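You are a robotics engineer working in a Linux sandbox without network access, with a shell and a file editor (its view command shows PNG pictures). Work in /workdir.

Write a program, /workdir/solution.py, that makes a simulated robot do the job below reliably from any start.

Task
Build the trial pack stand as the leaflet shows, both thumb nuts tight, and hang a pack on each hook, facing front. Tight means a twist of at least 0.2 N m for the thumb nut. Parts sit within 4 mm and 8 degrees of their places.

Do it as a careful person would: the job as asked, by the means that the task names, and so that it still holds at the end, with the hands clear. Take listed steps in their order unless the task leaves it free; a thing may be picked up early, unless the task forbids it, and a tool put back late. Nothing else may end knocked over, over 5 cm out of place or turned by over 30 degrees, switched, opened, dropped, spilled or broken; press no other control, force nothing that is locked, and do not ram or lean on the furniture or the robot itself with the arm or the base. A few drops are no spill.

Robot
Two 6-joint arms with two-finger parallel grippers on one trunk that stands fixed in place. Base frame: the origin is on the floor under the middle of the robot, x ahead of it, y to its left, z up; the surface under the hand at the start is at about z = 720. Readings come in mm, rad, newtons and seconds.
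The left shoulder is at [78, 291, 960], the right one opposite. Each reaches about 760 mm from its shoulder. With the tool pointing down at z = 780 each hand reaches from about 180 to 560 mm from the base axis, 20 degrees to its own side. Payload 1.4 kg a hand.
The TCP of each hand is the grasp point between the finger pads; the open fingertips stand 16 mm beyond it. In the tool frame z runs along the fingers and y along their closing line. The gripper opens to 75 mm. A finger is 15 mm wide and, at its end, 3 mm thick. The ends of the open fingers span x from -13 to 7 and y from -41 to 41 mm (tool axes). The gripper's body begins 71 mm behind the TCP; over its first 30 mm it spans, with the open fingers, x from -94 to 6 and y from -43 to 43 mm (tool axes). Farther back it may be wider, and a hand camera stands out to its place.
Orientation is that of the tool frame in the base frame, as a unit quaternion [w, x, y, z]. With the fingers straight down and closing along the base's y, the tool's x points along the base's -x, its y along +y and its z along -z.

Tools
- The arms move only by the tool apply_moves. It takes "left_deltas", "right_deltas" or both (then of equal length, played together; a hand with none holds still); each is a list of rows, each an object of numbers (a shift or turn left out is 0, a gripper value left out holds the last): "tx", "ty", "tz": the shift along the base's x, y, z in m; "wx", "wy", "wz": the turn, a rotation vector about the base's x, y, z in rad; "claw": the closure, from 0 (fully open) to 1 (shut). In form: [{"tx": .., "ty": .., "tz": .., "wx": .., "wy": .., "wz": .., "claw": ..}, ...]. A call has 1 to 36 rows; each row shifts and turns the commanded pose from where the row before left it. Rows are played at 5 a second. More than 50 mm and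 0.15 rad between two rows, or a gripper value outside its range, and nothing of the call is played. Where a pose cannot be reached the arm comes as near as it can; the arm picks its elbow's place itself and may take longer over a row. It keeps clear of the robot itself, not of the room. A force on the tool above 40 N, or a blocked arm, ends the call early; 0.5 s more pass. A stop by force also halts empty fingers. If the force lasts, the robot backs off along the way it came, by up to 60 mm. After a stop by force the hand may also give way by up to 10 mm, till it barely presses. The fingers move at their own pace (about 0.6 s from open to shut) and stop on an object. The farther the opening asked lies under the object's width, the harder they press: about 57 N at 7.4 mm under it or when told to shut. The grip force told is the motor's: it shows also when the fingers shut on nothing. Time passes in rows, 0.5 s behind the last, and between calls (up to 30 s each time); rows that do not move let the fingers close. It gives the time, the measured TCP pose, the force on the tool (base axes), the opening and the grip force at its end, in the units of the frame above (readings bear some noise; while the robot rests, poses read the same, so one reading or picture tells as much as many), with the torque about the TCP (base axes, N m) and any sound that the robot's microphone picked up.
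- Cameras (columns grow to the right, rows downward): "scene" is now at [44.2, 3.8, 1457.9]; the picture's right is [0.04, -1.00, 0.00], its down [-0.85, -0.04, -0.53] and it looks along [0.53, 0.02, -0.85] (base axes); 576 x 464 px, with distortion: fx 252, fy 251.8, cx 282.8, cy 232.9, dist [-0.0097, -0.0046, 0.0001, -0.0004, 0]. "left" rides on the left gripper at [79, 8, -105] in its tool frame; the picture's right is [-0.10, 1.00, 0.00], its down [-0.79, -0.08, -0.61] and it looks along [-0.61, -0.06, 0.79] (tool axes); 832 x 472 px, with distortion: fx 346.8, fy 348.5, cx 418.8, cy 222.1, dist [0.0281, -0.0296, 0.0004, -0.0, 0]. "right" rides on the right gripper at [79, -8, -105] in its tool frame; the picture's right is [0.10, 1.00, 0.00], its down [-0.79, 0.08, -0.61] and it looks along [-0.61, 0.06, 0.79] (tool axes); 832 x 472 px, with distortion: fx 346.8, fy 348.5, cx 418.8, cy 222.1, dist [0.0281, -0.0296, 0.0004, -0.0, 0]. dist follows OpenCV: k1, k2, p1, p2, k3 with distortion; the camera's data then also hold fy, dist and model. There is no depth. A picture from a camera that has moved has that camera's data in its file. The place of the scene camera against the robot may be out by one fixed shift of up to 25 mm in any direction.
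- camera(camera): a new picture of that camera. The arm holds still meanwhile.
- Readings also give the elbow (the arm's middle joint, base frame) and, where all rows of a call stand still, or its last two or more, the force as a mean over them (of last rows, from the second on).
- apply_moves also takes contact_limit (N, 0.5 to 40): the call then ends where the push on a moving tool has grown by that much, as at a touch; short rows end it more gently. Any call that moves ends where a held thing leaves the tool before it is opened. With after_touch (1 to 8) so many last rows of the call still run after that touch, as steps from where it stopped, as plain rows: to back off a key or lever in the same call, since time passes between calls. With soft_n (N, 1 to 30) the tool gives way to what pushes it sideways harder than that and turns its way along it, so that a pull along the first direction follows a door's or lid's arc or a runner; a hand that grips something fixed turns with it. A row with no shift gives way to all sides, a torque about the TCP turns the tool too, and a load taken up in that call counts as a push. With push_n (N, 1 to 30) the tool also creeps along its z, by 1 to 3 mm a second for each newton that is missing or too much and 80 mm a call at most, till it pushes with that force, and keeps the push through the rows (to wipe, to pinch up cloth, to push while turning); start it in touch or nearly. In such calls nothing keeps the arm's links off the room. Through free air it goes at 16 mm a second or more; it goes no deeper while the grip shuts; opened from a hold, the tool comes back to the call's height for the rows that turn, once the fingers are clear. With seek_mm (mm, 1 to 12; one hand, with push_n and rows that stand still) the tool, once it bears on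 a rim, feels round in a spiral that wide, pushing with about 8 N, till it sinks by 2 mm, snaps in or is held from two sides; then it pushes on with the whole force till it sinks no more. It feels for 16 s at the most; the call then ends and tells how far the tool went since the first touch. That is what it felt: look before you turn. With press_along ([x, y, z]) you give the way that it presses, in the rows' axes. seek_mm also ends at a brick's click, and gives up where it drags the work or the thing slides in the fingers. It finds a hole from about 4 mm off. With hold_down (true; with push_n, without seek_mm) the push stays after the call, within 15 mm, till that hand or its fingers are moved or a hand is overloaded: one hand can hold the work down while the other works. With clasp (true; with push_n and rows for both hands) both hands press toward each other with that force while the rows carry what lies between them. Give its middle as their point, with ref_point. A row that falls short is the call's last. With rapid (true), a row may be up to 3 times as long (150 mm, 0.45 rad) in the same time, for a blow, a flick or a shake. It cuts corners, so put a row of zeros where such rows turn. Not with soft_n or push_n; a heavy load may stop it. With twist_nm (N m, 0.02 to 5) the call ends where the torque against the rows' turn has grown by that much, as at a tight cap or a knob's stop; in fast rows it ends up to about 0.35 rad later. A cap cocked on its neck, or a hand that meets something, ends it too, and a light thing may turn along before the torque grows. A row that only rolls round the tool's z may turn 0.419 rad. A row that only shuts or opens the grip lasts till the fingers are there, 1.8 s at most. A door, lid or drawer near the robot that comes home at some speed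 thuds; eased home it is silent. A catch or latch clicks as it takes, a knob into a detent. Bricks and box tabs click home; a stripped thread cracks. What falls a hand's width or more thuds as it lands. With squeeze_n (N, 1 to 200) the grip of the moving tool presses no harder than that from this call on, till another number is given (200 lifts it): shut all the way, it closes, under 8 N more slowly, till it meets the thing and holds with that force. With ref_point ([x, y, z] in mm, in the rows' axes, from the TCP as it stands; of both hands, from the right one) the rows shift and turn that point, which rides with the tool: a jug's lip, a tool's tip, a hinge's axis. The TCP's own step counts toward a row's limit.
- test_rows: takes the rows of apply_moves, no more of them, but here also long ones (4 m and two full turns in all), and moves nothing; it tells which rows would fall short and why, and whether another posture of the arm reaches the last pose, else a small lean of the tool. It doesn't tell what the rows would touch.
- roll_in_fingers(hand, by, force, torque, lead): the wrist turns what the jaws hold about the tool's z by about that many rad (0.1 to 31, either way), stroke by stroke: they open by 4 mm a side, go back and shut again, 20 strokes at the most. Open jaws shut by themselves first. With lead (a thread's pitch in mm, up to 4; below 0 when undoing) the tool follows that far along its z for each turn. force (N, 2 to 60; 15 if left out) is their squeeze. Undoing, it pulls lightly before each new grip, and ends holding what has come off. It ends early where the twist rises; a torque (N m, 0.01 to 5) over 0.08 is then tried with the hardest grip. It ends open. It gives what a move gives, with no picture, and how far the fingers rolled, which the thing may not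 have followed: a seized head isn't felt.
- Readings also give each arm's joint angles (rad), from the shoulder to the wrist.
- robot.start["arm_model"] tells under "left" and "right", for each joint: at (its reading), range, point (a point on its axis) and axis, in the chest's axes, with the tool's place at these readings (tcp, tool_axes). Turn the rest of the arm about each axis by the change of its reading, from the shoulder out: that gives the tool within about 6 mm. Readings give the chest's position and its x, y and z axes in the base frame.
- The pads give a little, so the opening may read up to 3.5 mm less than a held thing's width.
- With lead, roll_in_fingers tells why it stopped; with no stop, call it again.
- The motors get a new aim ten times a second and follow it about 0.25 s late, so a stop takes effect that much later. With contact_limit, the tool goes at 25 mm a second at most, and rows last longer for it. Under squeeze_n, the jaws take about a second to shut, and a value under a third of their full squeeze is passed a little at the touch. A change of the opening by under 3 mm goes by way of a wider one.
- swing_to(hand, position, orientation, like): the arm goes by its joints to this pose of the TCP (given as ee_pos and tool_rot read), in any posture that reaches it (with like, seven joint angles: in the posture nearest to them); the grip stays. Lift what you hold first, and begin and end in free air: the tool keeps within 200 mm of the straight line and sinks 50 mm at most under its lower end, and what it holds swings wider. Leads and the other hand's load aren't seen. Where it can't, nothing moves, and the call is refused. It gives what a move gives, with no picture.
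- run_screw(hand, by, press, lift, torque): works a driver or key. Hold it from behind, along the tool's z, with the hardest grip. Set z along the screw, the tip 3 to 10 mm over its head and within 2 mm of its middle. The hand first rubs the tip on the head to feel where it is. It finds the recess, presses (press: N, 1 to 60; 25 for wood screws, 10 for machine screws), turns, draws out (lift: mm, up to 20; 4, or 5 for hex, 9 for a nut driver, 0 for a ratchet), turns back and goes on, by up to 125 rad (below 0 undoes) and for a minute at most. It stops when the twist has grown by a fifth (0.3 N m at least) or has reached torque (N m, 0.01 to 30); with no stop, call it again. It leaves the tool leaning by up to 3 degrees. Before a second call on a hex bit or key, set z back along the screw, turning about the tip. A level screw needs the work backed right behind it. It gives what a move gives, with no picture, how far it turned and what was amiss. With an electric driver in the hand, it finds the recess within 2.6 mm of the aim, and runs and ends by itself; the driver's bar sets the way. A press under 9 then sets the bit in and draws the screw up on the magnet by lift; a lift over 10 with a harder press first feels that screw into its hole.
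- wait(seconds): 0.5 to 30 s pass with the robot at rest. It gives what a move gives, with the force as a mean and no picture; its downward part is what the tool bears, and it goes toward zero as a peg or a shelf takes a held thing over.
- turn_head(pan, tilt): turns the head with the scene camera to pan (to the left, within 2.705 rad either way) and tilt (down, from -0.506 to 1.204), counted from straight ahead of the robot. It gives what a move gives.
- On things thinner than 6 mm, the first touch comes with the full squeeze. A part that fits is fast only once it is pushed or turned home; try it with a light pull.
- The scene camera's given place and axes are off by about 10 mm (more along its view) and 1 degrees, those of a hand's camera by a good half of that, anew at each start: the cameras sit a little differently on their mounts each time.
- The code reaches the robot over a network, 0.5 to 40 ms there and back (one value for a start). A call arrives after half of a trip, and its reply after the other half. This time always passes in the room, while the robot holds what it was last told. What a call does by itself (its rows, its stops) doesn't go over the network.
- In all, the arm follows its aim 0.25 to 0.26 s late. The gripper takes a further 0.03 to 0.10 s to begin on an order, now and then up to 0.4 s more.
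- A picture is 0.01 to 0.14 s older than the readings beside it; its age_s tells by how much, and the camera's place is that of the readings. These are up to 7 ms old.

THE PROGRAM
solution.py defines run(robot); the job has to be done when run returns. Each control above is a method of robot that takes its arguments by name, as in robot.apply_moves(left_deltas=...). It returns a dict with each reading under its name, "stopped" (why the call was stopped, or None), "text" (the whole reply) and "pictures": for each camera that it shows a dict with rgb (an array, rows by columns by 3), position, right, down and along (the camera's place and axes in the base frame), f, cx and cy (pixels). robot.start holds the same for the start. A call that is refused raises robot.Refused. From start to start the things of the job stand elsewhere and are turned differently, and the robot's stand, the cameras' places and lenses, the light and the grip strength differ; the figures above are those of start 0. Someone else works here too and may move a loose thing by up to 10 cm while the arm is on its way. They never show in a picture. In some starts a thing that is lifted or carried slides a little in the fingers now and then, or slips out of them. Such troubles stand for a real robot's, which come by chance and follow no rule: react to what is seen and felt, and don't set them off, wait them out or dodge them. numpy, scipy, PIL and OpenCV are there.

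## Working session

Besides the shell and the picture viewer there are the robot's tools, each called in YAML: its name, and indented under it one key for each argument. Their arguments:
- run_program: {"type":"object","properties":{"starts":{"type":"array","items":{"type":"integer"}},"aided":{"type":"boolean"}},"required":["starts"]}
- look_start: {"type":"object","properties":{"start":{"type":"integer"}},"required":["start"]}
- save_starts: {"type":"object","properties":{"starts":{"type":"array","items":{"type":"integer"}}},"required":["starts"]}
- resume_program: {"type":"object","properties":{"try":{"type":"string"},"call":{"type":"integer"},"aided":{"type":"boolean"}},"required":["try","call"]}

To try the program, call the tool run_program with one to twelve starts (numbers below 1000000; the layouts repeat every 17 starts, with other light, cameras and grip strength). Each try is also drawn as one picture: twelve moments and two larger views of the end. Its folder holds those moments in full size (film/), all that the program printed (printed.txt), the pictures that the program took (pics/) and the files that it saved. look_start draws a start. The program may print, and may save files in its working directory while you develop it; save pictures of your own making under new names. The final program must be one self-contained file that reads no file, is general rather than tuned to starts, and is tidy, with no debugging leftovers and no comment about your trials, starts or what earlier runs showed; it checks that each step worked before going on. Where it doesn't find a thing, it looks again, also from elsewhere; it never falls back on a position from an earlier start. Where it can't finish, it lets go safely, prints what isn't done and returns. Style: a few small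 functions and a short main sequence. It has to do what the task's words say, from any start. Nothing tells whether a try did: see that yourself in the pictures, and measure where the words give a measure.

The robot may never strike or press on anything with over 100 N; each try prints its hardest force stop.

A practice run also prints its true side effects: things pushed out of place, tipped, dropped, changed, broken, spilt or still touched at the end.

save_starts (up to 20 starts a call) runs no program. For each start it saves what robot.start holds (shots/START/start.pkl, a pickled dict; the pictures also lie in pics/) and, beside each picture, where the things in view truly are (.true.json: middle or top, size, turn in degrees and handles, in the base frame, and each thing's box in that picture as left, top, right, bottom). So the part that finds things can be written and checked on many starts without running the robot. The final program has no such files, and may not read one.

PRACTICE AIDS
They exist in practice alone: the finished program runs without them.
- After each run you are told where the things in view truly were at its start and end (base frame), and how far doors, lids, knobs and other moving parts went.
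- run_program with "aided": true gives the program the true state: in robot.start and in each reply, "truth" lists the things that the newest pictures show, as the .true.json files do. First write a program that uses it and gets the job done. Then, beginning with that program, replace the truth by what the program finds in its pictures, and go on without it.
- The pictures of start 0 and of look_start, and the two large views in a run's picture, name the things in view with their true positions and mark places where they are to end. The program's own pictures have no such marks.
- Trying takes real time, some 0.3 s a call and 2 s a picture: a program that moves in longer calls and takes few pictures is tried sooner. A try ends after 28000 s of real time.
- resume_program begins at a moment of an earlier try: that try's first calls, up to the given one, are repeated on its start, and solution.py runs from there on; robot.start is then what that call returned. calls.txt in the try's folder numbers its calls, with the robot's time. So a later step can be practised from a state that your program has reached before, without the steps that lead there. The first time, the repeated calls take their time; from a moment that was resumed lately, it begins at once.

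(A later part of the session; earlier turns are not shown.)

```bash
cd /workdir/dev; cat src/g_arms.py src/i_plan.py
```

```text
# ---------------------------------------------------------------- moving the arms

OTHER = {'left': 'right', 'right': 'left'}
WOBBLE = spread(0.8, 0.8, 0.8, 0.25, 0.25, 0.25)
JOINT_REACH = np.array([400, 450, 350, 240, 170, 120])
LEEWAY = 0.05
TUCKED = np.array([0, -0.3, 1.9, 1.35, 0, 0])


def read_angles(reply, hand):
    angles = np.delete(reply[hand + '_joint angles'], 2) - [0, 0, 0, 0, np.pi / 2, 0]
    pose = forward(hand, angles * np.where([1, 0, 0, 0, 1, 1], -SIDE[hand], 1))
    pose[:3, 3] = reply[hand + '_ee_pos']
    return inverse(hand, pose)


def aimed_at(point, yaw, pitch, back=0.0):
    """The pose of a tool that points at a point from some way back."""
    return shift(*point) @ rz(yaw) @ ry(-pitch) @ DOWN @ shift(0, 0, -back)


def size(step, lever=100.0):
    return np.hypot(norm(step[:3]), lever * norm(step[3:]))


def row(step):
    return dict(zip(('tx', 'ty', 'tz', 'wx', 'wy', 'wz'), map(float, np.r_[step[:3] / 1000, step[3:]])))


def line(corners, pace):
    """Joint angles along straight lines through some corners, about pace mm apart."""
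    path = []
    for start, end in zip(corners, corners[1:]):
        count = int(np.ceil(norm((end - start) * JOINT_REACH) / pace))
        path += list(np.linspace(start, end, count + 1)[1:])
    return path


def roundabout(start, end, free):
    """A path of free joint angles, found by growing trees from both ends and then cutting corners; or None."""
    trees = [[start]], [[end]]
    for round_ in range(150):
        aim, tips = CHANCE.normal(start + CHANCE.uniform() * (end - start) - [0, 0.2, 0, 0, 0, 0], 0.35), [None, None]
        for side in (round_ % 2, 1 - round_ % 2):
            branch = min(trees[side], key=lambda branch: norm((branch[-1] - aim) * JOINT_REACH))
            for angles in takewhile(free, line([branch[-1], aim], 28)):
                trees[side].append(branch := branch + [angles])
            aim, tips[side] = branch[-1], branch
        if np.allclose(tips[0][-1], tips[1][-1]):
            path = tips[0] + tips[1][-2::-1] if len(tips[1]) > 1 else tips[0]
            for _ in range(25):
                first, last = np.sort(CHANCE.choice(len(path), 2, replace=False))
                if all(map(free, CHANCE.permutation(cut := line([path[first], path[last]], 28)))):
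                    path[first + 1:last + 1] = cut
            return path[1:]


class Arms(World):
    """Moves the arms between the things on the table. Poses given to it are true ones, not read ones."""

    def __init__(self, robot):
        super().__init__()
        self.robot, self.reply, self.setbacks = robot, robot.start, 0
        for hand in SIDE:
            self.add(hand + ' joints', Joints(hand, read_angles(self.reply, hand)), Joints.PRIOR)
            self.add(hand, Frame(hand + ' joints', EYE), WOBBLE)
            self.openings[hand] = self.reply[hand + '_width']

    def joints(self, hand):
        return self.frames[hand + ' joints']

    def reading(self, hand):
        return forward(hand, self.joints(hand).angles)

    def angles_for(self, hand, tool):
        return self.joints(hand).reading_for(tool @ inv(self.frames[hand].local))

    def strain(self, hand, tools):
        """A cost that grows toward the joints' limits and as the arm is stretched, which makes it unsteady."""
        angles = self.joints(hand).reading_for(tools)
        slack, bend = leeway(angles), np.clip(angles[..., 2] - ELBOW_BEND, 0.1, np.pi / 2)
        return np.where(slack > LEEWAY, 0.1 / np.maximum(slack, LEEWAY) + 2 / np.sin(bend) - 2, np.inf)

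    def whims(self, count):
        """Random costs that vary the choices when a step is tried again."""
        return CHANCE.uniform(0, min(2, 0.7 * self.setbacks), count)

    def held(self, hand):
        return next((part for part in self.parts if self.frames[part].parent == hand), None)

    def read(self, reply):
        self.reply = reply
        for hand in SIDE:
            joints, angles = self.joints(hand), read_angles(reply, hand)
            kept = np.exp(-norm((angles - joints.angles) * JOINT_REACH) / 200)
            joints.angles, self.openings[hand] = angles, reply[hand + '_width']
            joints.correct(0)
            self.fade(hand, kept, WOBBLE)
        return reply['stopped']

    def play(self, hand, steps, opening=None, pace=45.0, **options):
        """Shifts and turns the commanded pose step by step; the fingers move at the end. Tells why it was stopped."""
        rows = []
        for step in np.array(steps, float):
            count = int(max(norm(step[:3]) / pace, norm(step[3:]) / 0.145)) + 1
            rows += [row(step / count)] * count
        if opening is not None:
            rows[-3:] = [{**each, 'claw': 1 - opening / 75} for each in rows[-3:]]
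        for first in range(0, len(rows), 36):
            if self.read(self.robot.apply_moves(**{hand + '_deltas': rows[first:first + 36]}, **options)):
                return self.reply['stopped']

    def meets_robot(self, hand, steps):
        return 'would meet' in self.robot.test_rows(**{hand + '_deltas': [row(step) for step in steps]})['text']

    def steps(self, hand, path):
        poses = [self.reading(hand)] + [forward(hand, angles) for angles in path]
        return [between(*pair) for pair in zip(poses, poses[1:])]

    def follow(self, hand, path, **options):
        """Runs through some joint angles."""
        return self.play(hand, self.steps(hand, path), **options)

    def miss(self, hand, goal):
        return between(self.reading(hand), forward(hand, self.angles_for(hand, goal)))

    def glide(self, hand, goal, leg=20.0, tolerance=0.8, rounds=5, **options):
        """Goes straight to a pose, making up for friction and sag by the readings after each leg."""
        start = self.pose(hand)
        way = between(start, goal)
        for part in np.linspace(0, 1, int(size(way) / leg) + 2)[1:]:
            if part < 1 or size(way) > tolerance:
                self.insist(self.play(hand, [self.miss(hand, stepped(start, part * way))], **options))
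        for _ in range(rounds):
            if size(self.miss(hand, goal)) < tolerance:
                break
            self.insist(self.play(hand, [0.7 * self.miss(hand, goal)], **options))
        return size(self.miss(hand, goal))

    @staticmethod
    def insist(stopped):
        if stopped:
            raise Setback(f'the arm was stopped: {stopped}')

    def jaws(self, hand, opening, **options):
        self.play(hand, np.zeros((2, 6)), opening, **options)

    def bodies(self, hand, opening=None):
        """What moves with a hand: shapes and their poses in the tool's frame."""
        back = inv(self.pose(hand))
        return ([(gripper_shape(round(max(opening or 0, self.openings[hand]))), EYE)]
                + [(KINDS[name].shape, back @ self.pose(name)) for name in self.family(hand)[1:]])

    def obstacles(self, *skip):
        """The shapes and poses of all things but these and what rides on them."""
        skip = [name for thing in skip for name in self.family(thing)]
        return ([(KINDS[name].shape, self.pose(name)) for name in self.parts if name not in skip] + [(DECK, EYE)]
                + [(gripper_shape(round(self.openings[hand])), self.pose(hand)) for hand in SIDE if hand not in skip])

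    def headroom(self, points):
        """How far points are from things that are not parts. Those are taken to be tall, and taller toward their middle."""
        room = on_map(self.room, points)
        return np.maximum(room, (points[:, 2] - TABLE - 100 + 1.5 * np.minimum(room, 0)) / 1.5)

    def clearance(self, bodies, tool, obstacles, limit=30.0, table=True):
        for shape, offset in bodies:
            dots = apply(tool @ offset, shape.dots)
            limit = min(limit, dots[:, 2].min() - TABLE if table else limit, self.headroom(dots).min())
            for other, where in obstacles:
                limit = gap(shape, tool @ offset, other, where, limit) if limit > 0 else limit
        return limit

    def arm_room(self, hand, angles, obstacles, others=()):
        """The clearance of an arm above its hand from things, and of all of it from the other arm at some angles."""
        balls, radii, arm = limbs(hand, angles), BALLS[:, 4], slice(2, 8)
        limit = min(40, (self.headroom(balls) - 0.7 * radii)[arm].min())
        for other in others:
            limit = min(limit, (norm(balls[:, None] - limbs(OTHER[hand], other), axis=2) - radii[:, None] - radii).min() - 5)
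        for shape, pose in obstacles:
            limit = shape.distance(apply(inv(pose), balls[arm]), limit, radii[arm])
        return limit

    def room_at(self, hand, angles, bodies, obstacles, others=()):
        """The clearance of a whole arm at some angles."""
        limit = self.arm_room(hand, angles, obstacles, [self.joints(OTHER[hand]).angles, *others])
        return self.clearance(bodies, self.joints(hand).true_pose(angles), obstacles, limit)

    def route(self, hand, end, opening):
        """Joint angles that lead to the end clear of all things: directly, over a raised way or round about.
        A load is kept over the table."""
        start, bodies, obstacles = self.joints(hand).angles, self.bodies(hand, opening), self.obstacles(hand)
        clear = lambda angles: self.room_at(hand, angles, bodies, obstacles)
        tucked = lambda angles, share: angles + share * (TUCKED - angles) * [0, 1, 1, 1, 0, 0]
        inland = lambda angles: on_map(self.inland, forward(hand, angles)[:3, 3])
        ends = [(angles, clear(angles) - 3) for angles in (start, end)]
        if self.arm_room(hand, end, obstacles) < 0:
            raise Blocked('there is no room for the arm')

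        def raised(angles, height):
            higher = inverse(hand, shift(0, 0, height) @ forward(hand, angles))
            return higher if leeway(higher) > LEEWAY else angles - [0, height / 400, 0, 0, 0, 0]

        def safe(angles, margin):
            needed = min(margin, *(room + 0.15 * norm((angles - near) * JOINT_REACH) for near, room in ends))
            astray = self.held(hand) and margin > 10 and inland(angles) < min(100, inland(start), inland(end)) - 20
            return not astray and leeway(angles) > min(0, leeway(start)) and clear(angles) >= needed

        ways = [[]] + [[raised(start, up), raised(end, down)] for up, down in
                       sorted(product((0, 50, 110, 180), repeat=2), key=sum)[1:]]
        ways += [[tucked(raised(start, up), share), tucked(raised(end, up), share)] for share, up in product((0.5, 1), (0, 60))]
        for margin in (38, 22, 10):
            for way in ways:
                path = line([start, *way, end], 28)
                if all(safe(angles, margin) for angles in CHANCE.permutation(path)):
                    return path
            if margin < 30 and (path := roundabout(start, end, lambda angles: safe(angles, margin))):
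                return path
        raise Blocked('there is no free way for the arm')

    def travel(self, hand, goal, opening=None):
        """Goes to a pose in free air."""
        end = self.angles_for(hand, goal)
        if leeway(end) < 0:
            raise Blocked('a pose is out of reach')
        load = self.held(hand)
        path = self.route(hand, end, opening) or [end]
        if self.meets_robot(hand, self.steps(hand, path[::-1][::1 + len(path) // 20][::-1])):
            raise Blocked('the robot is in its own way')
        self.insist(self.follow(hand, path if load else path[::-1][::2][::-1], opening=opening))
        if size(self.miss(hand, goal)) > 40:
            raise Setback('the arm fell short')

    def give_way(self, hand):
        """Takes a hand away from the other arm if it has got close to it."""
        bodies, obstacles = self.bodies(hand), self.obstacles(hand)
        room = lambda way: self.room_at(hand, inverse(hand, shift(*way) @ self.reading(hand)), bodies, obstacles)
        if self.arm_room(hand, self.joints(hand).angles, [], [self.joints(OTHER[hand]).angles]) < 25:
            way = max(20 * unit(np.array(list(product((-1, 0, 1), repeat=3)))), key=lambda way: room(way) + room(2 * way))
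            self.play(hand, [np.r_[2 * way, 0, 0, 0]], pace=15)

    def park(self, *hands):
        for hand in hands:
            goal = shift(60, 300 * SIDE[hand]) @ rz(70 * SIDE[hand]) @ aimed_at((220, 0, 1000), 0, 5)
            if size(self.miss(hand, goal)) > 50:
                self.travel(hand, goal)


# ---------------------------------------------------------------- planning

HOP, STANDOFF = 6.0, 65.0
NUT_REACH, ROD_ROOM, SOCKET_REACH, TRAIL = 420.0, 370.0, 560.0, 260.0
SHOULDERS = np.array([60 + 300j, 60 - 300j])
NUT_HANDS = dict(zip(NUTS, SIDE))

# One move of a part: where it is to lie, the pose to let it go in, and whether that is the end of its way.
Hop = namedtuple('Hop', 'hand grip place landing last')


def vacancy(things):
    """A map of how far each place is from the footprints of some things."""
    mask = np.ones(GRID.shape[:2], np.uint8)
    for shape, pose in things:
        cv2.fillConvexPoly(mask, cv2.convexHull(cells(apply(pose, shape.corners))[:, ::-1].copy()), 0)
    return depth_in(mask)


def cheapest_way(leave, arrive, goals, direct):
    """The costs of leaving and of arriving hold a row for the start, some for goals and the rest for places between,
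    and a column for each grip. Gives the total and the hops as (from, grip, to)."""
    rows = np.arange(len(leave))
    onward, layers, ways = np.where((rows > 0) & (rows <= goals), 0, np.inf), [], []
    for hops in range(4):
        reached = arrive + onward[:, None]
        totals = leave + reached.min(0)
        layers.insert(0, (totals.argmin(1), reached.argmin(0)))
        place, way = 0, []
        for grips, ends in layers:
            way.append((place, grips[place], ends[grips[place]]))
            place = way[-1][2]
        ways += [(totals[0].min(), way)] if direct or hops else []
        if ways and ways[-1][0] < HOP * (hops + 1):
            break
        onward = np.where(rows > goals, totals.min(1) + HOP, np.inf)
    return min(ways, key=lambda entry: entry[0])


def awkwardness(places):
    """How badly the base, at each place (x, y, yaw), stands for turning its nuts and for hanging its packs."""
    studs = carried(places, np.array([-1, 1]) * SOCKET_X + 1j * SOCKET_Y)
    tips = carried(places, np.array([-1, 1]) * HOOK_PITCH + 1j * (SOCKET_Y + ROD_TIP[1]))
    return ((((places[..., 2] + 270) % 360 - 180) / 25) ** 2 + (np.maximum(0, (ROD_ROOM - tips.real) / 15) ** 2).sum(-1)
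            + (np.maximum(0, (abs(studs - SHOULDERS) - NUT_REACH) / 12) ** 2).sum(-1))


def trail(places, side, goals):
    """The places that the base passes when one socket is drawn straight to a point: it follows like a trailer."""
    arm = complex(side * SOCKET_X, SOCKET_Y)
    lever = np.exp(1j * places[:, 2:] * DEG) * arm
    socket = places[:, :1] + 1j * places[:, 1:2] + lever
    pull = (goals[:, None] - socket) * np.linspace(0, 1, 11)[1:] + 1e-6
    askew = np.angle(lever / pull)
    swing = 2 * np.arctan(np.tan(askew / 2) * np.exp(-abs(pull) / TRAIL)) - askew
    centre = socket + pull - lever * np.exp(1j * swing)
    return np.stack([centre.real, centre.imag, places[:, 2:] + swing / DEG], -1)


def carried(places, points):
    """Where points of the base are at some places; points are complex numbers."""
    return places[..., :1] + 1j * places[..., 1:2] + np.exp(1j * places[..., 2:] * DEG) * points


class Planner(Eyes):
    """Chooses hands, grips, places to put things aside and the way of the base."""

    def resting_places(self, name, keep_clear):
        """Free places for a part, each with the pose to let it go in. A part that is upright stays so."""
        kind = KINDS[name]
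        manners = [(kind.rests[0], EYE)]
        if self.pose(name)[2, 2] < 0.7:
            manners += list(product(kind.rests[:5], kind.leans))
        free = np.minimum(self.floor + 5, vacancy(self.obstacles(name, *SIDE) + keep_clear))
        spots = CHANCE.permutation(GRID[(free > 25) & (GRID[..., 0] < 580) & (np.abs(GRID[..., 1] - 80) < 400)])[:5000]
        places = ((shift(*spot) @ rz(CHANCE.uniform(0, 360)) @ rest, lean) for spot, (rest, lean) in zip(spots, cycle(manners)))
        roomy = ((place, kind.leaning(place, lean)) for place, lean in places if on_map(free, apply(place, kind.shape.dots)).min() > 20)
        return list(islice(roomy, 220 + 25 * len(manners)))

    def exposure(self, name, place):
        """A cost for leaving a part near the table's edge."""
        return max(0, 130 - on_map(self.inland, apply(place, KINDS[name].shape.corners)).min()) / 50

    def grip_costs(self, grips, places, entry=shift(0, 0, 45), standoff=STANDOFF):
        """For each place the cost of each grip with the left hand, then with the right."""
        tools = places[:, None] @ np.array([grip.pose for grip in grips])
        lowest = np.transpose([(gripper_shape(grip.width).corners @ tools[:, index, 2, :3].T).min(0) for index, grip in enumerate(grips)])
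        costs = np.where(lowest + tools[..., 2, 3] > TABLE + 1, [grip.cost / 2 for grip in grips], np.inf)
        stages = (tools, tools @ shift(0, 0, -standoff), entry @ tools)
        return np.hstack([costs + np.max([self.strain(hand, stage) for stage in stages], 0) for hand in SIDE])

    def tightness(self, name, hand, grip, place, obstacles):
        """A cost that grows as the open hand or its arm comes near other things on the way to a grip."""
        bodies, own = [(gripper_shape(round(grip.opening)), EYE)], KINDS[name].shape
        room = 9
        for back in (0, 20, 40, STANDOFF):
            tool = place @ grip.pose @ shift(0, 0, -back)
            room = min(room, self.arm_room(hand, self.angles_for(hand, tool), obstacles) - 5)
            room = self.clearance(bodies, tool, obstacles, room, table=False)
            if room < 1.5 or gap(bodies[0][0], tool, own, place, 2) < 1.5:
                return np.inf
        return (9 - room) / 3

    def hardship(self, name, obstacles):
        """The cost of the easiest grip on a part among some things."""
        grips, place, least = KINDS[name].grips, self.pose(name), np.inf
        for cost, (hand, grip) in zip(self.grip_costs(grips, place[None])[0], product(SIDE, grips)):
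            if cost < least:
                least = min(least, cost + self.tightness(name, hand, grip, place, obstacles))
        return least

    def plan(self, name, goals, entry, keep_clear=None):
        """The first hop of the cheapest way for a part to one of its goals, which it enters from the pose entry.
        With keep_clear the part is only put aside."""
        grips, obstacles = KINDS[name].grips, self.obstacles(name, *SIDE)
        places = np.swapaxes([(pose, pose) for pose in (self.pose(name), *goals)] + self.resting_places(name, keep_clear or []), 0, 1)
        costs = np.array([self.grip_costs(grips, poses) for poses in places]) + self.whims(2 * len(grips))
        costs[1] += [[self.exposure(name, place) + (not np.allclose(place, landing))] for place, landing in zip(*places)]
        costs[1, 1:len(goals) + 1] = self.grip_costs(grips, np.array(goals), entry, 25) + [
            0 if grip.fits and NUT_HANDS.get(name, hand) == hand else np.inf for hand, grip in product(SIDE, grips)]
        checked = np.zeros(costs.shape, bool)
        if self.frames[name].parent in SIDE:
            nearest = min(grips, key=lambda grip: size(untwist(self.frames[name].local @ grip.pose)))
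            costs[0, 0] = [0 if grip is nearest and self.held(hand) == name else np.inf for hand, grip in product(SIDE, grips)]
            checked[0, 0] = True
        for _ in range(1500):
            total, way = cheapest_way(*costs, len(goals), keep_clear is None)
            fresh = [entry_ for start, column, end in way for entry_ in ((0, start, column), (1, end, column)) if not checked[entry_]]
            if total == np.inf:
                break
            arriving, row, column = fresh[0] if fresh else (1, way[0][2], way[0][1])
            hand, grip, place = list(SIDE)[column // len(grips)], grips[column % len(grips)], places[arriving, row]
            if not fresh:
                return Hop(hand, grip, *places[:, row], row <= len(goals))
            if row == 0 or row > len(goals):
                costs[fresh[0]] += self.tightness(name, hand, grip, place, obstacles + (keep_clear or []) * bool(row))
            elif keep_clear is None:
                costs[fresh[0]] += sum(self.tightness(name, hand, grip, pose, obstacles) for pose in (place, entry @ place))
            checked[fresh[0]] = True
            costs += 0.02 * ~checked
        raise Hemmed(name)

    def base_way(self):
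        """Strokes, each a socket's side and places (x, y, yaw), that drag the base to where the job is within reach."""
        start, riders = flat(self.pose('base')), self.family('base') + self.family('holder')
        fixed = np.min([self.room, self.floor + 20, self.inland + 15, vacancy([(HOLDER.shape, self.pose('holder'))])], 0)
        rim = BASE.shape.dots[BASE.shape.dots[:, 2] == FEET][::3, :2] @ [1, 1j]
        room_now = on_map(fixed, apply(self.pose('base'), np.c_[rim.real, rim.imag, 0 * rim.real])).min()
        loose = {name: apply(self.pose(name), KINDS[name].shape.dots[::len(KINDS[name].shape.dots) // 8])[:, :2] @ [1, 1j]
                 for name in self.parts if name not in riders}

        def ways(sides, plans):
            strokes = [np.broadcast_to(start, (len(plans), 1, 3))]
            for side, goals in zip(sides, (plans @ [1, 1j]).T):
                strokes.append(trail(strokes[-1][:, -1], side, goals))
            return np.stack(strokes[1:], 1)

        def costs(sides, way):
            points = carried(way, rim)
            room = on_map(fixed, np.stack([points.real, points.imag], -1)).min(3)
            cost = (np.maximum(0, 22 - room) ** 2).mean((1, 2)) / 25 + (np.maximum(0, 25 - room[:, -1, -1]) / 10) ** 2
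            cost += (np.maximum(0, min(12, room_now) - room.min((1, 2))) / 5) ** 2
            sockets = carried(way, (sides * SOCKET_X + 1j * SOCKET_Y)[:, None, None])
            lengths = abs(sockets[:, :, -1, 0] - sockets[:, :, 0, 0])
            strain = np.maximum(0, np.maximum(abs(sockets - SHOULDERS).min(3) - SOCKET_REACH, 260 - sockets[..., 0].real))
            cost += (0.5 + lengths / 400 + (strain.max(2) / 40) ** 2).sum(1)
            for name, dots in loose.items():
                local = (dots - carried(way, 0)) * np.exp(-1j * way[..., 2:] * DEG)
                apart = np.maximum(abs(local.real) - 140, abs(local.imag) - 60).min((1, 2, 3))
                cost += np.clip((28 - apart) / 10, 0, 1) * (3 if name in HOOKS else 0.8)
            return cost + awkwardness(way[:, -1, -1])

        found = []
        for count, first, _ in product((1, 2, 3, 4, 5), (-1, 1), range(3)):
            sides = first * (-1) ** np.arange(count)
            mean = np.c_[np.full(count, 440.0), 30 - sides * SOCKET_X]
            deviation = np.where(np.arange(count) < count - 2, 140.0, 50)[:, None]
            for size_ in [400] + [80] * 4 * count:
                plans = CHANCE.normal(mean, deviation, (size_, count, 2))
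                elite = plans[np.argsort(costs(sides, ways(sides, plans)))[:10]]
                mean, deviation = elite.mean(0), 0.3 * deviation + 0.7 * elite.std(0)
            way = ways(sides, elite[:1])
            found.append((costs(sides, way)[0] + self.whims(1)[0] / 2, list(zip(sides, way[0]))))
        for _, strokes in sorted(found, key=lambda entry: entry[0]):
            with suppress(Setback):
                for begin, (side, way) in zip([start] + [way[-1] for _, way in strokes], strokes):
                    self.socket_grip(side, begin, way, loose)
                return strokes
        raise Setback('there is no way for the base')

    def socket_grip(self, side, start, way, cleared=()):
        """The hand and the grip on a socket that drag the base farthest along a way, and the number of places."""
        grips = [grip for grip in BASE.grips if grip.pose[0, 3] * side > 0]
        places = np.array([on_table(place) for place in (start, *way)])
        obstacles, best = self.obstacles('base', *SIDE, *cleared), (-9, None, None, 0)
        costs = self.grip_costs(grips, places) + self.whims(2 * len(grips))
        reaches = np.cumprod(costs < np.inf, 0).sum(0) - 1
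        merits = 2 * reaches - np.where(np.arange(len(places))[:, None] <= reaches, costs, 0).max(0)
        for column in np.argsort(-merits):
            hand, grip, merit = list(SIDE)[column // len(grips)], grips[column % len(grips)], merits[column]
            if merit <= best[0]:
                break
            merit -= self.tightness('base', hand, grip, places[0], obstacles + self.riders('base'))
            bodies, count = [(gripper_shape(round(grip.opening)), EYE)], 0
            for tool in places[1:reaches[column] + 1] @ grip.pose if merit > best[0] else ():
                if self.clearance(bodies, tool, obstacles, self.arm_room(hand, self.angles_for(hand, tool), obstacles), False) < 8:
                    break
                count += 1
            if count and merit - 2 * (reaches[column] - count) > best[0]:
                best = (merit - 2 * (reaches[column] - count), hand, grip, count)
        if not best[3]:
            raise Setback('the base cannot be gripped')
        return best[1:]

    def riders(self, name):
        return [(KINDS[part].shape, self.pose(part)) for part in self.family(name)[1:]]
```

```bash
cd /workdir/dev; cat src/j_hands.py src/k_fit.py
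```

```text
# ---------------------------------------------------------------- taking and leaving things

class Hands(Planner):
    """Takes parts up, carries them and lets them go."""

    def seat(self, name):
        return self.pose(SEATS[name][0]) @ SEATS[name][1]

    def grasp(self, name, hand, grip):
        """Shuts a hand on a part, looking twice on the way."""
        self.park(OTHER[hand])
        self.travel(hand, self.pose(name) @ grip.pose @ shift(0, 0, -STANDOFF), grip.opening)
        for back in (27, 0):
            if name not in self.look(hand):
                self.sure -= set(self.family(name) + [self.frames[name].parent])
                self.withdraw(hand, 40 - back)
                raise Setback(f'the {name} is not where it was')
            self.glide(hand, self.pose(name) @ grip.pose @ shift(0, 0, -back), tolerance=0.8 + back / 20, contact_limit=22)
        self.jaws(hand, 0, squeeze_n=KINDS[name].squeeze)
        if not grip.least < self.openings[hand] < grip.width + 1.5:
            self.loosen(name, SHIFTED)
            self.sure.discard(name)
            self.let_go(hand, grip)
            raise Setback(f'the fingers did not close on the {name} as they should')

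    def way_out(self, name):
        """How a part is lifted: straight up, or off the rod if it hangs on one."""
        return self.pose(name)[:3, :3] @ ENTRIES[name][:3, 3] if self.frames[name].parent in HOOKS else (0, 0, 45)

    def pick_up(self, name, hand, grip):
        lift = self.way_out(name)
        self.grasp(name, hand, grip)
        pads = self.pose(hand) @ grip.centre
        askew = untwist(inv(pads) @ self.pose(name) @ grip.pose @ grip.centre)
        pose = pads @ twist(askew * [1, 0, 1, 0, 1, 0]) @ inv(grip.pose @ grip.centre)
        self.place(name, hand, pose, spread(1.2, 0.3, 1.2, 0.7, 2, 0.7), pads)
        self.grips[hand] = grip
        self.glide(hand, shift(*lift) @ self.pose(hand), leg=16, rounds=0)
        self.check_load(hand)

    def allow_slide(self, hand, shifted, turned, sunk):
        """Allows for a part having shifted, turned and sunk between the pads, by some mm and degrees."""
        name, pads = self.held(hand), self.pose(hand) @ self.grips[hand].centre
        down = sunk * np.r_[pads[2, :3] * [1, 0, 1], 0, 0, 0]
        self.loosen(name, spread(shifted, shifted / 10, shifted, turned / 10, turned, turned / 10) + np.outer(down, down), pads)

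    def check_load(self, hand):
        """Looks at a part in the hand; tells whether it could be made out."""
        name = self.held(hand)
        if self.openings[hand] < self.grips[hand].least:
            self.lose(name)
            raise Setback(f'the {name} has slipped out of the hand')
        for amount in (1, 2, 3):
            self.allow_slide(hand, amount, 3 * amount, 6 * amount)
            if name in self.look(hand):
                return True
        return False

    def lose(self, name):
        """Takes a part to have fallen down."""
        self.place(name, 'table', shift(*self.pose(name)[:2, 3], TABLE) @ KINDS[name].rests[0], SHIFTED)
        self.sure -= {part for part in self.parts if norm((self.pose(part) - self.pose(name))[:2, 3]) < 120}
        self.faced.discard(name)
        self.fallen.add(name)

    def tool_for(self, hand, pose):
        """Where a hand has to be for the part in it to be at a pose."""
        return pose @ inv(self.frames[self.held(hand)].local)

    def withdraw(self, hand, distance):
        """Draws a hand back along its fingers, as far as the arm's reach allows."""
        while distance > 15 and leeway(inverse(hand, self.reading(hand) @ shift(0, 0, -distance))) < 0:
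            distance -= 5
        self.play(hand, [np.r_[-distance * self.pose(hand)[:3, 2], 0, 0, 0]], pace=15)

    def let_go(self, hand, grip):
        self.jaws(hand, grip.opening, squeeze_n=200)
        self.withdraw(hand, STANDOFF)

    def set_down(self, hand, place, landing):
        name = self.held(hand)
        self.travel(hand, self.tool_for(hand, shift(0, 0, 40) @ landing))
        self.check_load(hand)
        self.glide(hand, self.tool_for(hand, shift(0, 0, 4) @ landing), tolerance=1.2)
        self.play(hand, [[0, 0, -5.5, 0, 0, 0]], pace=3)
        self.place(name, 'table', place, SHIFTED)
        self.let_go(hand, self.grips[hand])
        self.sure.discard(name)
        self.look(hand)
        if name not in self.sure and not self.examine(name):
            self.locate(name)

    def unload(self, hand):
        """Puts what a hand holds down wherever there is room."""
        name = self.held(hand)
        cost = lambda poses: self.strain(hand, self.tool_for(hand, poses[1])) + self.exposure(name, poses[1])
        for place, landing in sorted(self.resting_places(name, []), key=cost):
            tool = self.tool_for(hand, landing)
            if self.clearance(self.bodies(hand)[:1], tool, self.obstacles(hand)) > 1:
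                with suppress(Blocked):
                    return self.set_down(hand, place, landing)

    def take(self, name, goals, entry, keep_clear=None):
        """Has a part in a hand for the next hop of its way, and gives that hop."""
        if name not in map(self.held, SIDE):
            self.find(name)
            hop = self.plan(name, goals, entry, keep_clear)
            self.pick_up(name, hop.hand, hop.grip)
        hop = self.plan(name, goals, entry, keep_clear or ([] if self.unread(name) else None))
        self.park(OTHER[hop.hand])
        return hop

    def fetch(self, name):
        """Takes a part so that it can be fitted, putting it down and taking it anew if need be. Gives the hand."""
        for _ in range(7):
            seat = self.seat(name)
            hop = self.take(name, [seat @ twin for twin in KINDS[name].twins], seat @ ENTRIES[name] @ inv(seat))
            if hop.last:
                self.swap(name, inv(hop.place) @ seat)
                return hop.hand
            self.set_down(hop.hand, hop.place, hop.landing)
        raise Setback(f'the {name} cannot be gripped as it has to be')

    def put_aside(self, name, *keep_clear):
        """Moves a part to a free place from which it can go to its seat later."""
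        places = self.base_places or [self.pose('base')]
        goals = [finished(name, places[-1]) @ twin for twin in KINDS[name].twins]
        keep_clear = [*keep_clear, *((BASE.shape, place) for place in places), *stand_before(name, places[-1])]
        hop = self.take(name, goals, EYE, keep_clear)
        self.set_down(hop.hand, hop.place, hop.landing)

    def make_room(self, name):
        """Puts aside a loose part that lies near one that cannot be taken."""
        middle = apply(self.pose(name), KINDS[name].shape.middle)
        near = {part: norm(apply(self.pose(part), KINDS[part].shape.dots) - middle, axis=1).min() + 40 * self.whims(1)[0]
                for part in self.parts if self.frames[part].parent in ('table', 'holder') and part not in (name, *TRAYS, *POSTS)}
        if near and not any(map(self.held, SIDE)):
            part = min(near, key=near.get)
            self.put_aside(part, (ELBOW_ROOM, shift(*middle[:2], TABLE)))

    def drag_base(self, side, way):
        """Drags the base along a way by one socket, watching how it twists between the fingers.
        Tells whether it has come out as planned."""
        near = lambda place, limit: abs(np.diff(carried(np.array([flat(self.pose('base')), place]), np.array([-140, 140])), axis=0)).max() < limit
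        while len(way) and not near(way[-1], 8):
            hand, grip, count = self.socket_grip(side, flat(self.pose('base')), way)
            self.grasp('base', hand, grip)
            offset = inv(on_table(flat(self.pose('base')))) @ self.pose(hand)
            led = lambda: on_table(flat(self.pose(hand) @ inv(offset)))
            for place in [*way[:count][::-1][::2][::-1], way[count - 1]]:
                lag = inv(led()) @ on_table(flat(self.pose('base')))
                stopped = self.play(hand, [self.miss(hand, on_table(place) @ offset)], pace=12)
                self.place('base', 'table', led() @ lag, spread(2, 2, 0.5, 0.3, 0.3, 4), shift(*self.pose(hand)[:3, 3]))
                if stopped or 'base' not in self.look(hand) or self.openings[hand] > grip.width + 2.5:
                    break
            self.loosen('base', spread(5, 5, 0.3, 0.2, 0.2, 3))
            self.let_go(hand, grip)
            self.sure.discard('base')
            self.find('base')
            if not near(way[count - 1], 25):
                return False
            way = way[count:]
        return True
# ---------------------------------------------------------------- fitting parts together

SEATS = {**{name: ('base', shift(x, SOCKET_Y, PLATE)) for name, x in zip(POSTS, (-SOCKET_X, SOCKET_X))},
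         'bar': ('base', shift(0, SOCKET_Y, PLATE + SHOULDER)),
         **{name: (post, shift(0, 0, SHOULDER + BAR_HEIGHT)) for name, post in zip(NUTS, POSTS)},
         **{name: ('bar', shift(x, 0, BAR_HEIGHT)) for name, x in zip(HOOKS, (-HOOK_PITCH, 0, HOOK_PITCH))},
         **{name: (hook, shift(0, -30, ROD_Z + 3.3 - HOLE_TOP)) for name, hook in zip(PACKS, HOOKS)}}
ENTRIES = {**dict.fromkeys(POSTS + ['bar'], shift(0, 0, 42)), **dict.fromkeys(NUTS, shift(0, 0, 18)),
           **dict.fromkeys(HOOKS, shift(0, 0, 32)), **dict.fromkeys(PACKS, shift(0, -45, 8))}
ASIDE = [(0, 0), (0, 0), (0, 0), (1, 0), (-1, 0), (0, 1), (0, -1), (0, 0), (1, 1), (-1, -1), (1, -1), (-1, 1)]
NUT_OPENING, SNUG, TIGHT = 43, 0.15, 0.27

# A point of a held part, the point of another part that it has to meet, and how the held part leans meanwhile.
Mate = namedtuple('Mate', 'name point target mouth lean', defaults=[EYE])


def finished(name, base):
    """The pose that a part has in the finished stand."""
    return base if name == 'base' else finished(SEATS[name][0], base) @ SEATS[name][1]


def stand_before(name, base):
    """The shapes and poses of the parts that are fitted before one."""
    return [(KINDS[part].shape, finished(part, base)) for part in takewhile(lambda part: part != name, SEATS)]


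def seated(name):
    return Mate(name, (0, 0, 0), SEATS[name][0], SEATS[name][1][:3, 3])


class Fitter(Hands):
    """Leads a held part into its seat; where there is little play, the other hand's camera watches."""

    def offset(self, name):
        return inv(self.seat(name)) @ self.pose(name)

    def locate(self, name):
        """A part that got lost over its seat may be in it after all."""
        if name in SEATS and name in self.parts and norm(self.offset(name)[:2, 3]) < 30:
            self.place(name, SEATS[name][0], self.seat(name), spread(1.5, 4 if name in PACKS else 1.5, 3, 2, 2, 2), self.seat(name))
            if self.examine(name):
                return
        super().locate(name)

    def apart(self, mate):
        """Where the held point is against the one it has to meet, in the seat's axes."""
        way = apply(self.pose(mate.name), mate.point) - apply(self.pose(mate.target), mate.mouth)
        return way @ self.seat(mate.name)[:3, :3]

    def doubt(self, mate):
        """The level direction in which a mate is least well known, and the deviation in it."""
        carry = self.pose(mate.name)[:2, :3] @ adjoint(shift(*-np.array(mate.point)))[:3]
        variances, directions = np.linalg.eigh(carry @ self.relative(mate.name, mate.target)[1] @ carry.T)
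        return np.r_[directions[:, 1], 0], np.sqrt(variances[1])

    def present(self, hand):
        """Holds a part before its seat and makes sure that the stand is still where it was."""
        name = self.held(hand)
        self.travel(hand, self.tool_for(hand, self.seat(name) @ shift(*15 * unit(ENTRIES[name][:3, 3])) @ ENTRIES[name]))
        self.check_load(hand)
        if 'base' in self.missed and not self.seen & set(self.family('base')):
            self.sure.discard('base')
            raise Setback('the base is not where it was')

    def bring(self, name):
        hand = self.fetch(name)
        self.present(hand)
        return hand

    def watch(self, hand, mate):
        """Has the other hand look at a mate from the side, across the direction that is least well known."""
        witness, home = OTHER[hand], self.tool_for(hand, self.seat(mate.name))
        before, in_vain = np.inf, []
        for tries_left in reversed(range(5)):
            point, (axis, deviation) = apply(self.pose(mate.target), mate.mouth), self.doubt(mate)
            if self.watched == mate[:4] and not (0.7 < deviation < 0.85 * before and tries_left > 1):
                break
            before = deviation if self.watched else np.inf
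            self.allow_slide(hand, *((0.05, 0.15) if self.watched else (2.5, 1.5)), 6)
            seen = self.peer(witness, point, lambda rays: 3 * abs(rays[:, 2] + 0.4) + 5 * (rays @ axis) ** 2 + alike(rays, in_vain),
                             backs=(50, 80, 120, 170, 220, 270), avoid=[home, home @ shift(0, 0, -STANDOFF)])
            if seen is None:
                break
            self.watched = mate[:4] if seen & {mate.target, 'base'} else None
            if not self.watched:
                in_vain.append(unit(point - self.pose(witness + ' camera')[:3, 3]))
                if len(in_vain) > 1 or not tries_left:
                    self.sure.discard('base')
                    raise Setback(f'the seat of the {mate.name} is not to be seen')
            elif mate.name not in seen:
                self.check_load(hand)
        if self.meets_robot(hand, [self.miss(hand, home)]):
            self.withdraw(witness, 40)

    def glance(self, hand, askew=0.1, both=True):
        """Takes in a picture from the watching hand, if there is one, and one from the holding hand."""
        name = self.held(hand)
        stand = [name, *(self.family('base') if name in HOOKS + PACKS else ['base', 'bar', *POSTS])]
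        self.allow_slide(hand, askew, 3 * askew, 2)
        seen = self.look(OTHER[hand] if self.watched else hand, stand)
        if name not in seen and not self.check_load(hand) and name not in self.look(OTHER[hand], stand):
            raise Setback(f'the {name} cannot be made out in the hand')
        if name in seen and both and self.watched:
            self.look(hand, stand)

    def steer(self, hand, mate, way, gain, **options):
        """Moves the held point by a way in the seat's axes, and turns the part about it if it is well out of line."""
        seat, point = self.seat(mate.name), apply(self.pose(mate.name), mate.point)
        askew = between(self.pose(mate.name), seat @ mate.lean)[3:]
        askew *= gain * max(0, 1 - 0.6 * DEG / norm(askew))
        goal = shift(*point + seat[:3, :3] @ way) @ twist(np.r_[0, 0, 0, askew]) @ shift(*-point) @ self.pose(hand)
        self.insist(self.play(hand, [self.miss(hand, goal)], **options))

    def lead(self, hand, mate, place, tolerance=1.0):
        """Takes the held point to a place against the other one."""
        for gain in (0.9, 0.7, 0.7, 0.7):
            if norm(place - self.apart(mate)) > tolerance:
                self.steer(hand, mate, gain * (place - self.apart(mate)), gain, pace=8)

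    def sink(self, hand, mate, height, aside=(0, 0), gain=0.5, press=7.0):
        """Lowers the held point to a height in even steps, which keep the joints' friction steady.
        Ends early when the hand trails its command by press mm; gives how far it trails."""
        behind = 0.0
        while (apart := self.apart(mate))[2] > height + 1.5 and behind < press:
            self.steer(hand, mate, np.r_[gain * (aside - apart[:2]), -3.5], gain)
            behind += 3.5 + self.apart(mate)[2] - apart[2]
        return max(0, behind)

    def engage(self, hand, mate, lift=18.0, depth=3.5, alone=0):
        """Gets the held point past the mouth. If it bears on a rim instead, the hand lifts it and tries again.
        So many tries are made alone before the other hand comes to watch. Gives how far the hand trails."""
        for attempt, aside in enumerate(ASIDE):
            if attempt >= alone:
                self.watch(hand, mate)
            self.sink(hand, mate, 6, aside, gain=0.7, press=20)
            self.glance(hand)
            behind = self.sink(hand, mate, -3.5 - depth, aside)
            self.glance(hand, 0.4, both=False)
            if self.apart(mate)[2] < -depth:
                return behind
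            if mate.target in POSTS:
                self.loosen(mate.target, spread(0, 0, 0, 0.5, 0.5, 0))
            self.steer(hand, mate, (*aside, lift + behind) - self.apart(mate), 1, pace=8)
            self.glance(hand, 0.3)
        raise Setback(f'the {mate.name} does not go into its seat')

    def release(self, hand, play):
        """Lets a part go in its seat, where it has some play, and checks that it stays there."""
        name, witness = self.held(hand), self.watched and OTHER[hand]
        self.place(name, SEATS[name][0], self.seat(name), play, self.seat(name))
        self.let_go(hand, self.grips[hand])
        self.watched = None
        if name not in self.look(hand) | (self.look(witness) if witness else set()) and not self.examine(name):
            self.lose(name)
            raise Setback(f'the {name} has not stayed in its seat')

    def fit_post(self, name):
        hand = self.bring(name)
        self.engage(hand, seated(name)._replace(mouth=(*SEATS[name][1][:2, 3], SOCKET_TOP)))
        self.sink(hand, seated(name), 3)
        self.release(hand, spread(0.4, 0.4, 3, 0.7, 0.7, 1.5))

    def fit_bar(self, name):
        """Sets one eye over its stud, then the other."""
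        hand = self.bring(name)
        eyes = [Mate(name, (x, 0, 0), post, (0, 0, STUD_TOP)) for x, post in zip((-SOCKET_X, SOCKET_X), POSTS)]
        eyes.sort(key=lambda eye: -norm(apply(self.frames[name].local, eye.point)))
        for _ in range(4):
            waiting = [eye for eye in eyes if self.apart(eye)[2] > -2.5]
            if waiting:
                lean = ry(np.sign(waiting[0].point[0]) * (4 if waiting == eyes else -3))
                self.engage(hand, waiting[0]._replace(lean=lean), 18 if waiting == eyes else 8)
        self.sink(hand, seated(name), 2, gain=0.7)
        self.glance(hand)
        self.release(hand, spread(2, 2, 3, 1.5, 1, 1))

    def sweep(self, hand, name, *tools):
        """For some tool poses in the frame of a nut's seat, joint angles that take them clockwise round the stud."""
        seat = finished(name, self.pose('base'))
        angles = np.array([[self.angles_for(hand, seat @ rz(yaw) @ tool) for yaw in range(0, 360, 8)] for tool in tools])
        angles = angles[:, np.argsort(angles[0, :, 5])]
        within = ((leeway(angles) > 0.08) & (angles[..., 2] > ELBOW_BEND + 17 * DEG)).all(0)
        runs = np.flatnonzero(np.diff(np.r_[0, within, 0])).reshape(-1, 2)
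        if np.ptp(runs, axis=1).max(initial=0) < 6:
            raise Setback(f'the {name} cannot be turned where the base stands')
        return angles[:, slice(*max(runs, key=np.ptp))]

    def roll(self, hand, path, **options):
        """Runs through the part of a sweep that lies ahead of the wrist."""
        ahead = (path[:, 5] - self.joints(hand).angles[5]) * (path[-1, 5] - path[0, 5]) > 0
        return self.follow(hand, path[ahead] if ahead.any() else path[-1:], **options)

    def start_nut(self, name):
        """Sets a nut on its stud and gives it its first turn before letting go."""
        hand = self.fetch(name)
        before_seat = shift(0, 0, 15) @ ENTRIES[name] @ inv(self.frames[name].local)
        start = self.joints(hand).true_pose(self.sweep(hand, name, before_seat)[0, 1])
        self.swap(name, rz(flat(inv(start @ self.frames[name].local) @ self.seat(name))[2]))
        self.present(hand)
        behind = self.engage(hand, seated(name)._replace(mouth=(0, 0, STUD_TOP)), 12, 1.2)
        self.watched = None
        self.park(OTHER[hand])
        self.roll(hand, self.sweep(hand, name, shift(0, 0, 5) @ inv(self.frames[name].local))[0], twist_nm=SNUG)
        self.place(name, SEATS[name][0], self.seat(name) @ shift(0, 0, 5.5), spread(0.3, 0.3, 1.5, 1, 1, 1))
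        self.play(hand, [[0, 0, behind, 0, 0, 0]])

    def reach_nut(self, hand, name):
        """Gets a hand to a nut that is already on its stud."""
        if not self.examine(name):
            self.lose(name)
            raise Setback(f'the {name} has come off')
        self.park(OTHER[hand])
        sweep = self.sweep(hand, name, aimed_at((0, 0, 55), 0, 0))[0]
        self.travel(hand, self.joints(hand).true_pose(sweep[sweep[:, 2].argmax()]), NUT_OPENING)
        self.look(hand)

    def regrip_nut(self, hand, name):
        """Lets a nut go, turns back above it and grips it anew. Gives the sweep for the next stroke."""
        over = lambda height: aimed_at((0, 0, np.clip(self.offset(name)[2, 3], 0, 6) + height), 0, 0)
        self.jaws(hand, NUT_OPENING)
        self.insist(self.roll(hand, self.sweep(hand, name, over(30))[0, ::-1]))
        self.loosen(name, spread(0, 0, 0.7, 0, 0, 0))
        self.look(hand)
        path = self.sweep(hand, name, over(20.5), over(30))[0]
        self.glide(hand, self.joints(hand).true_pose(path[0]), tolerance=1.8, rounds=3)
        self.jaws(hand, 0, squeeze_n=200)
        if abs(self.openings[hand] - 26) > 3:
            raise Setback(f'the fingers did not close on the {name} as they should')
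        return path

    def twist_read(self, hand):
        return self.reply[hand + '_wrist_torque'][2]

    def twist_on(self, hand, wanted):
        """Turns on in small steps until the wrist's torque reads as wanted; gives the highest reading."""
        highest = 0.0
        for _ in range(14):
            if highest < wanted:
                self.play(hand, [[0, 0, 0, 0, 0, -2.5 * DEG]])
                highest = max(highest, self.twist_read(hand))
        return highest

    def fit_nut(self, name):
        """Turns a nut down stroke by stroke till it stops the hand, then measures the twist that it takes."""
        hand, stopped, turned, twist_borne, friction = NUT_HANDS[name], None, 0.0, 0.0, [0.12]
        if self.frames[name].parent == SEATS[name][0]:
            self.reach_nut(hand, name)
        else:
            self.start_nut(name)
        while turned < 20 * np.pi:
            path, idle = self.regrip_nut(hand, name), np.median(friction)
            if stopped and (twist_borne := self.twist_on(hand, idle + TIGHT + 0.07) - idle) > TIGHT:
                break
            stopped = self.roll(hand, path, twist_nm=SNUG) or self.twist_read(hand) > idle + SNUG
            friction += [] if stopped else [self.twist_read(hand)]
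            turned += np.ptp(path[:, 5])
        self.jaws(hand, NUT_OPENING)
        self.withdraw(hand, 40)
        self.look(hand)
        if twist_borne <= TIGHT or self.offset(name)[2, 3] > 2.5:
            raise Setback(f'the {name} has not come tight')
        print(f'The {name} is tight: it bears {twist_borne:.2f} N m.')
        self.tight.add(name)

    def fit_hook(self, name):
        """Sets a hook over the bar and pushes it down between its stops."""
        hand = self.bring(name)
        self.engage(hand, seated(name)._replace(point=(0, 0, -19)), alone=2)
        self.sink(hand, seated(name), -8, press=10)
        self.glance(hand, 0.4)
        self.release(hand, spread(1.5, 0.3, 1.5, 2, 2, 1))

    def fit_pack(self, name):
        """Leads the hole in a pack's tab over the raised tip of the rod and on to the rod's middle."""
        hand, hole = self.bring(name), Mate(name, (0, 0, 80), SEATS[name][0], ROD_TIP)
        for place in ((0, -14, 0), (0, -6, 0), (0, 4, -1.5), (0, 13, -5)):
            self.lead(hand, hole, place)
            self.glance(hand, 0.3)
        if self.apart(hole)[1] < 7:
            raise Setback(f'the rod has missed the hole of the {name}')
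        self.lead(hand, seated(name), (0, 0, 4), 1.5)
        self.lead(hand, seated(name), (0, 0, 0.5), 1.5)
        self.glance(hand, 0.3)
        self.release(hand, spread(1.5, 4, 1, 4, 3, 4))
```

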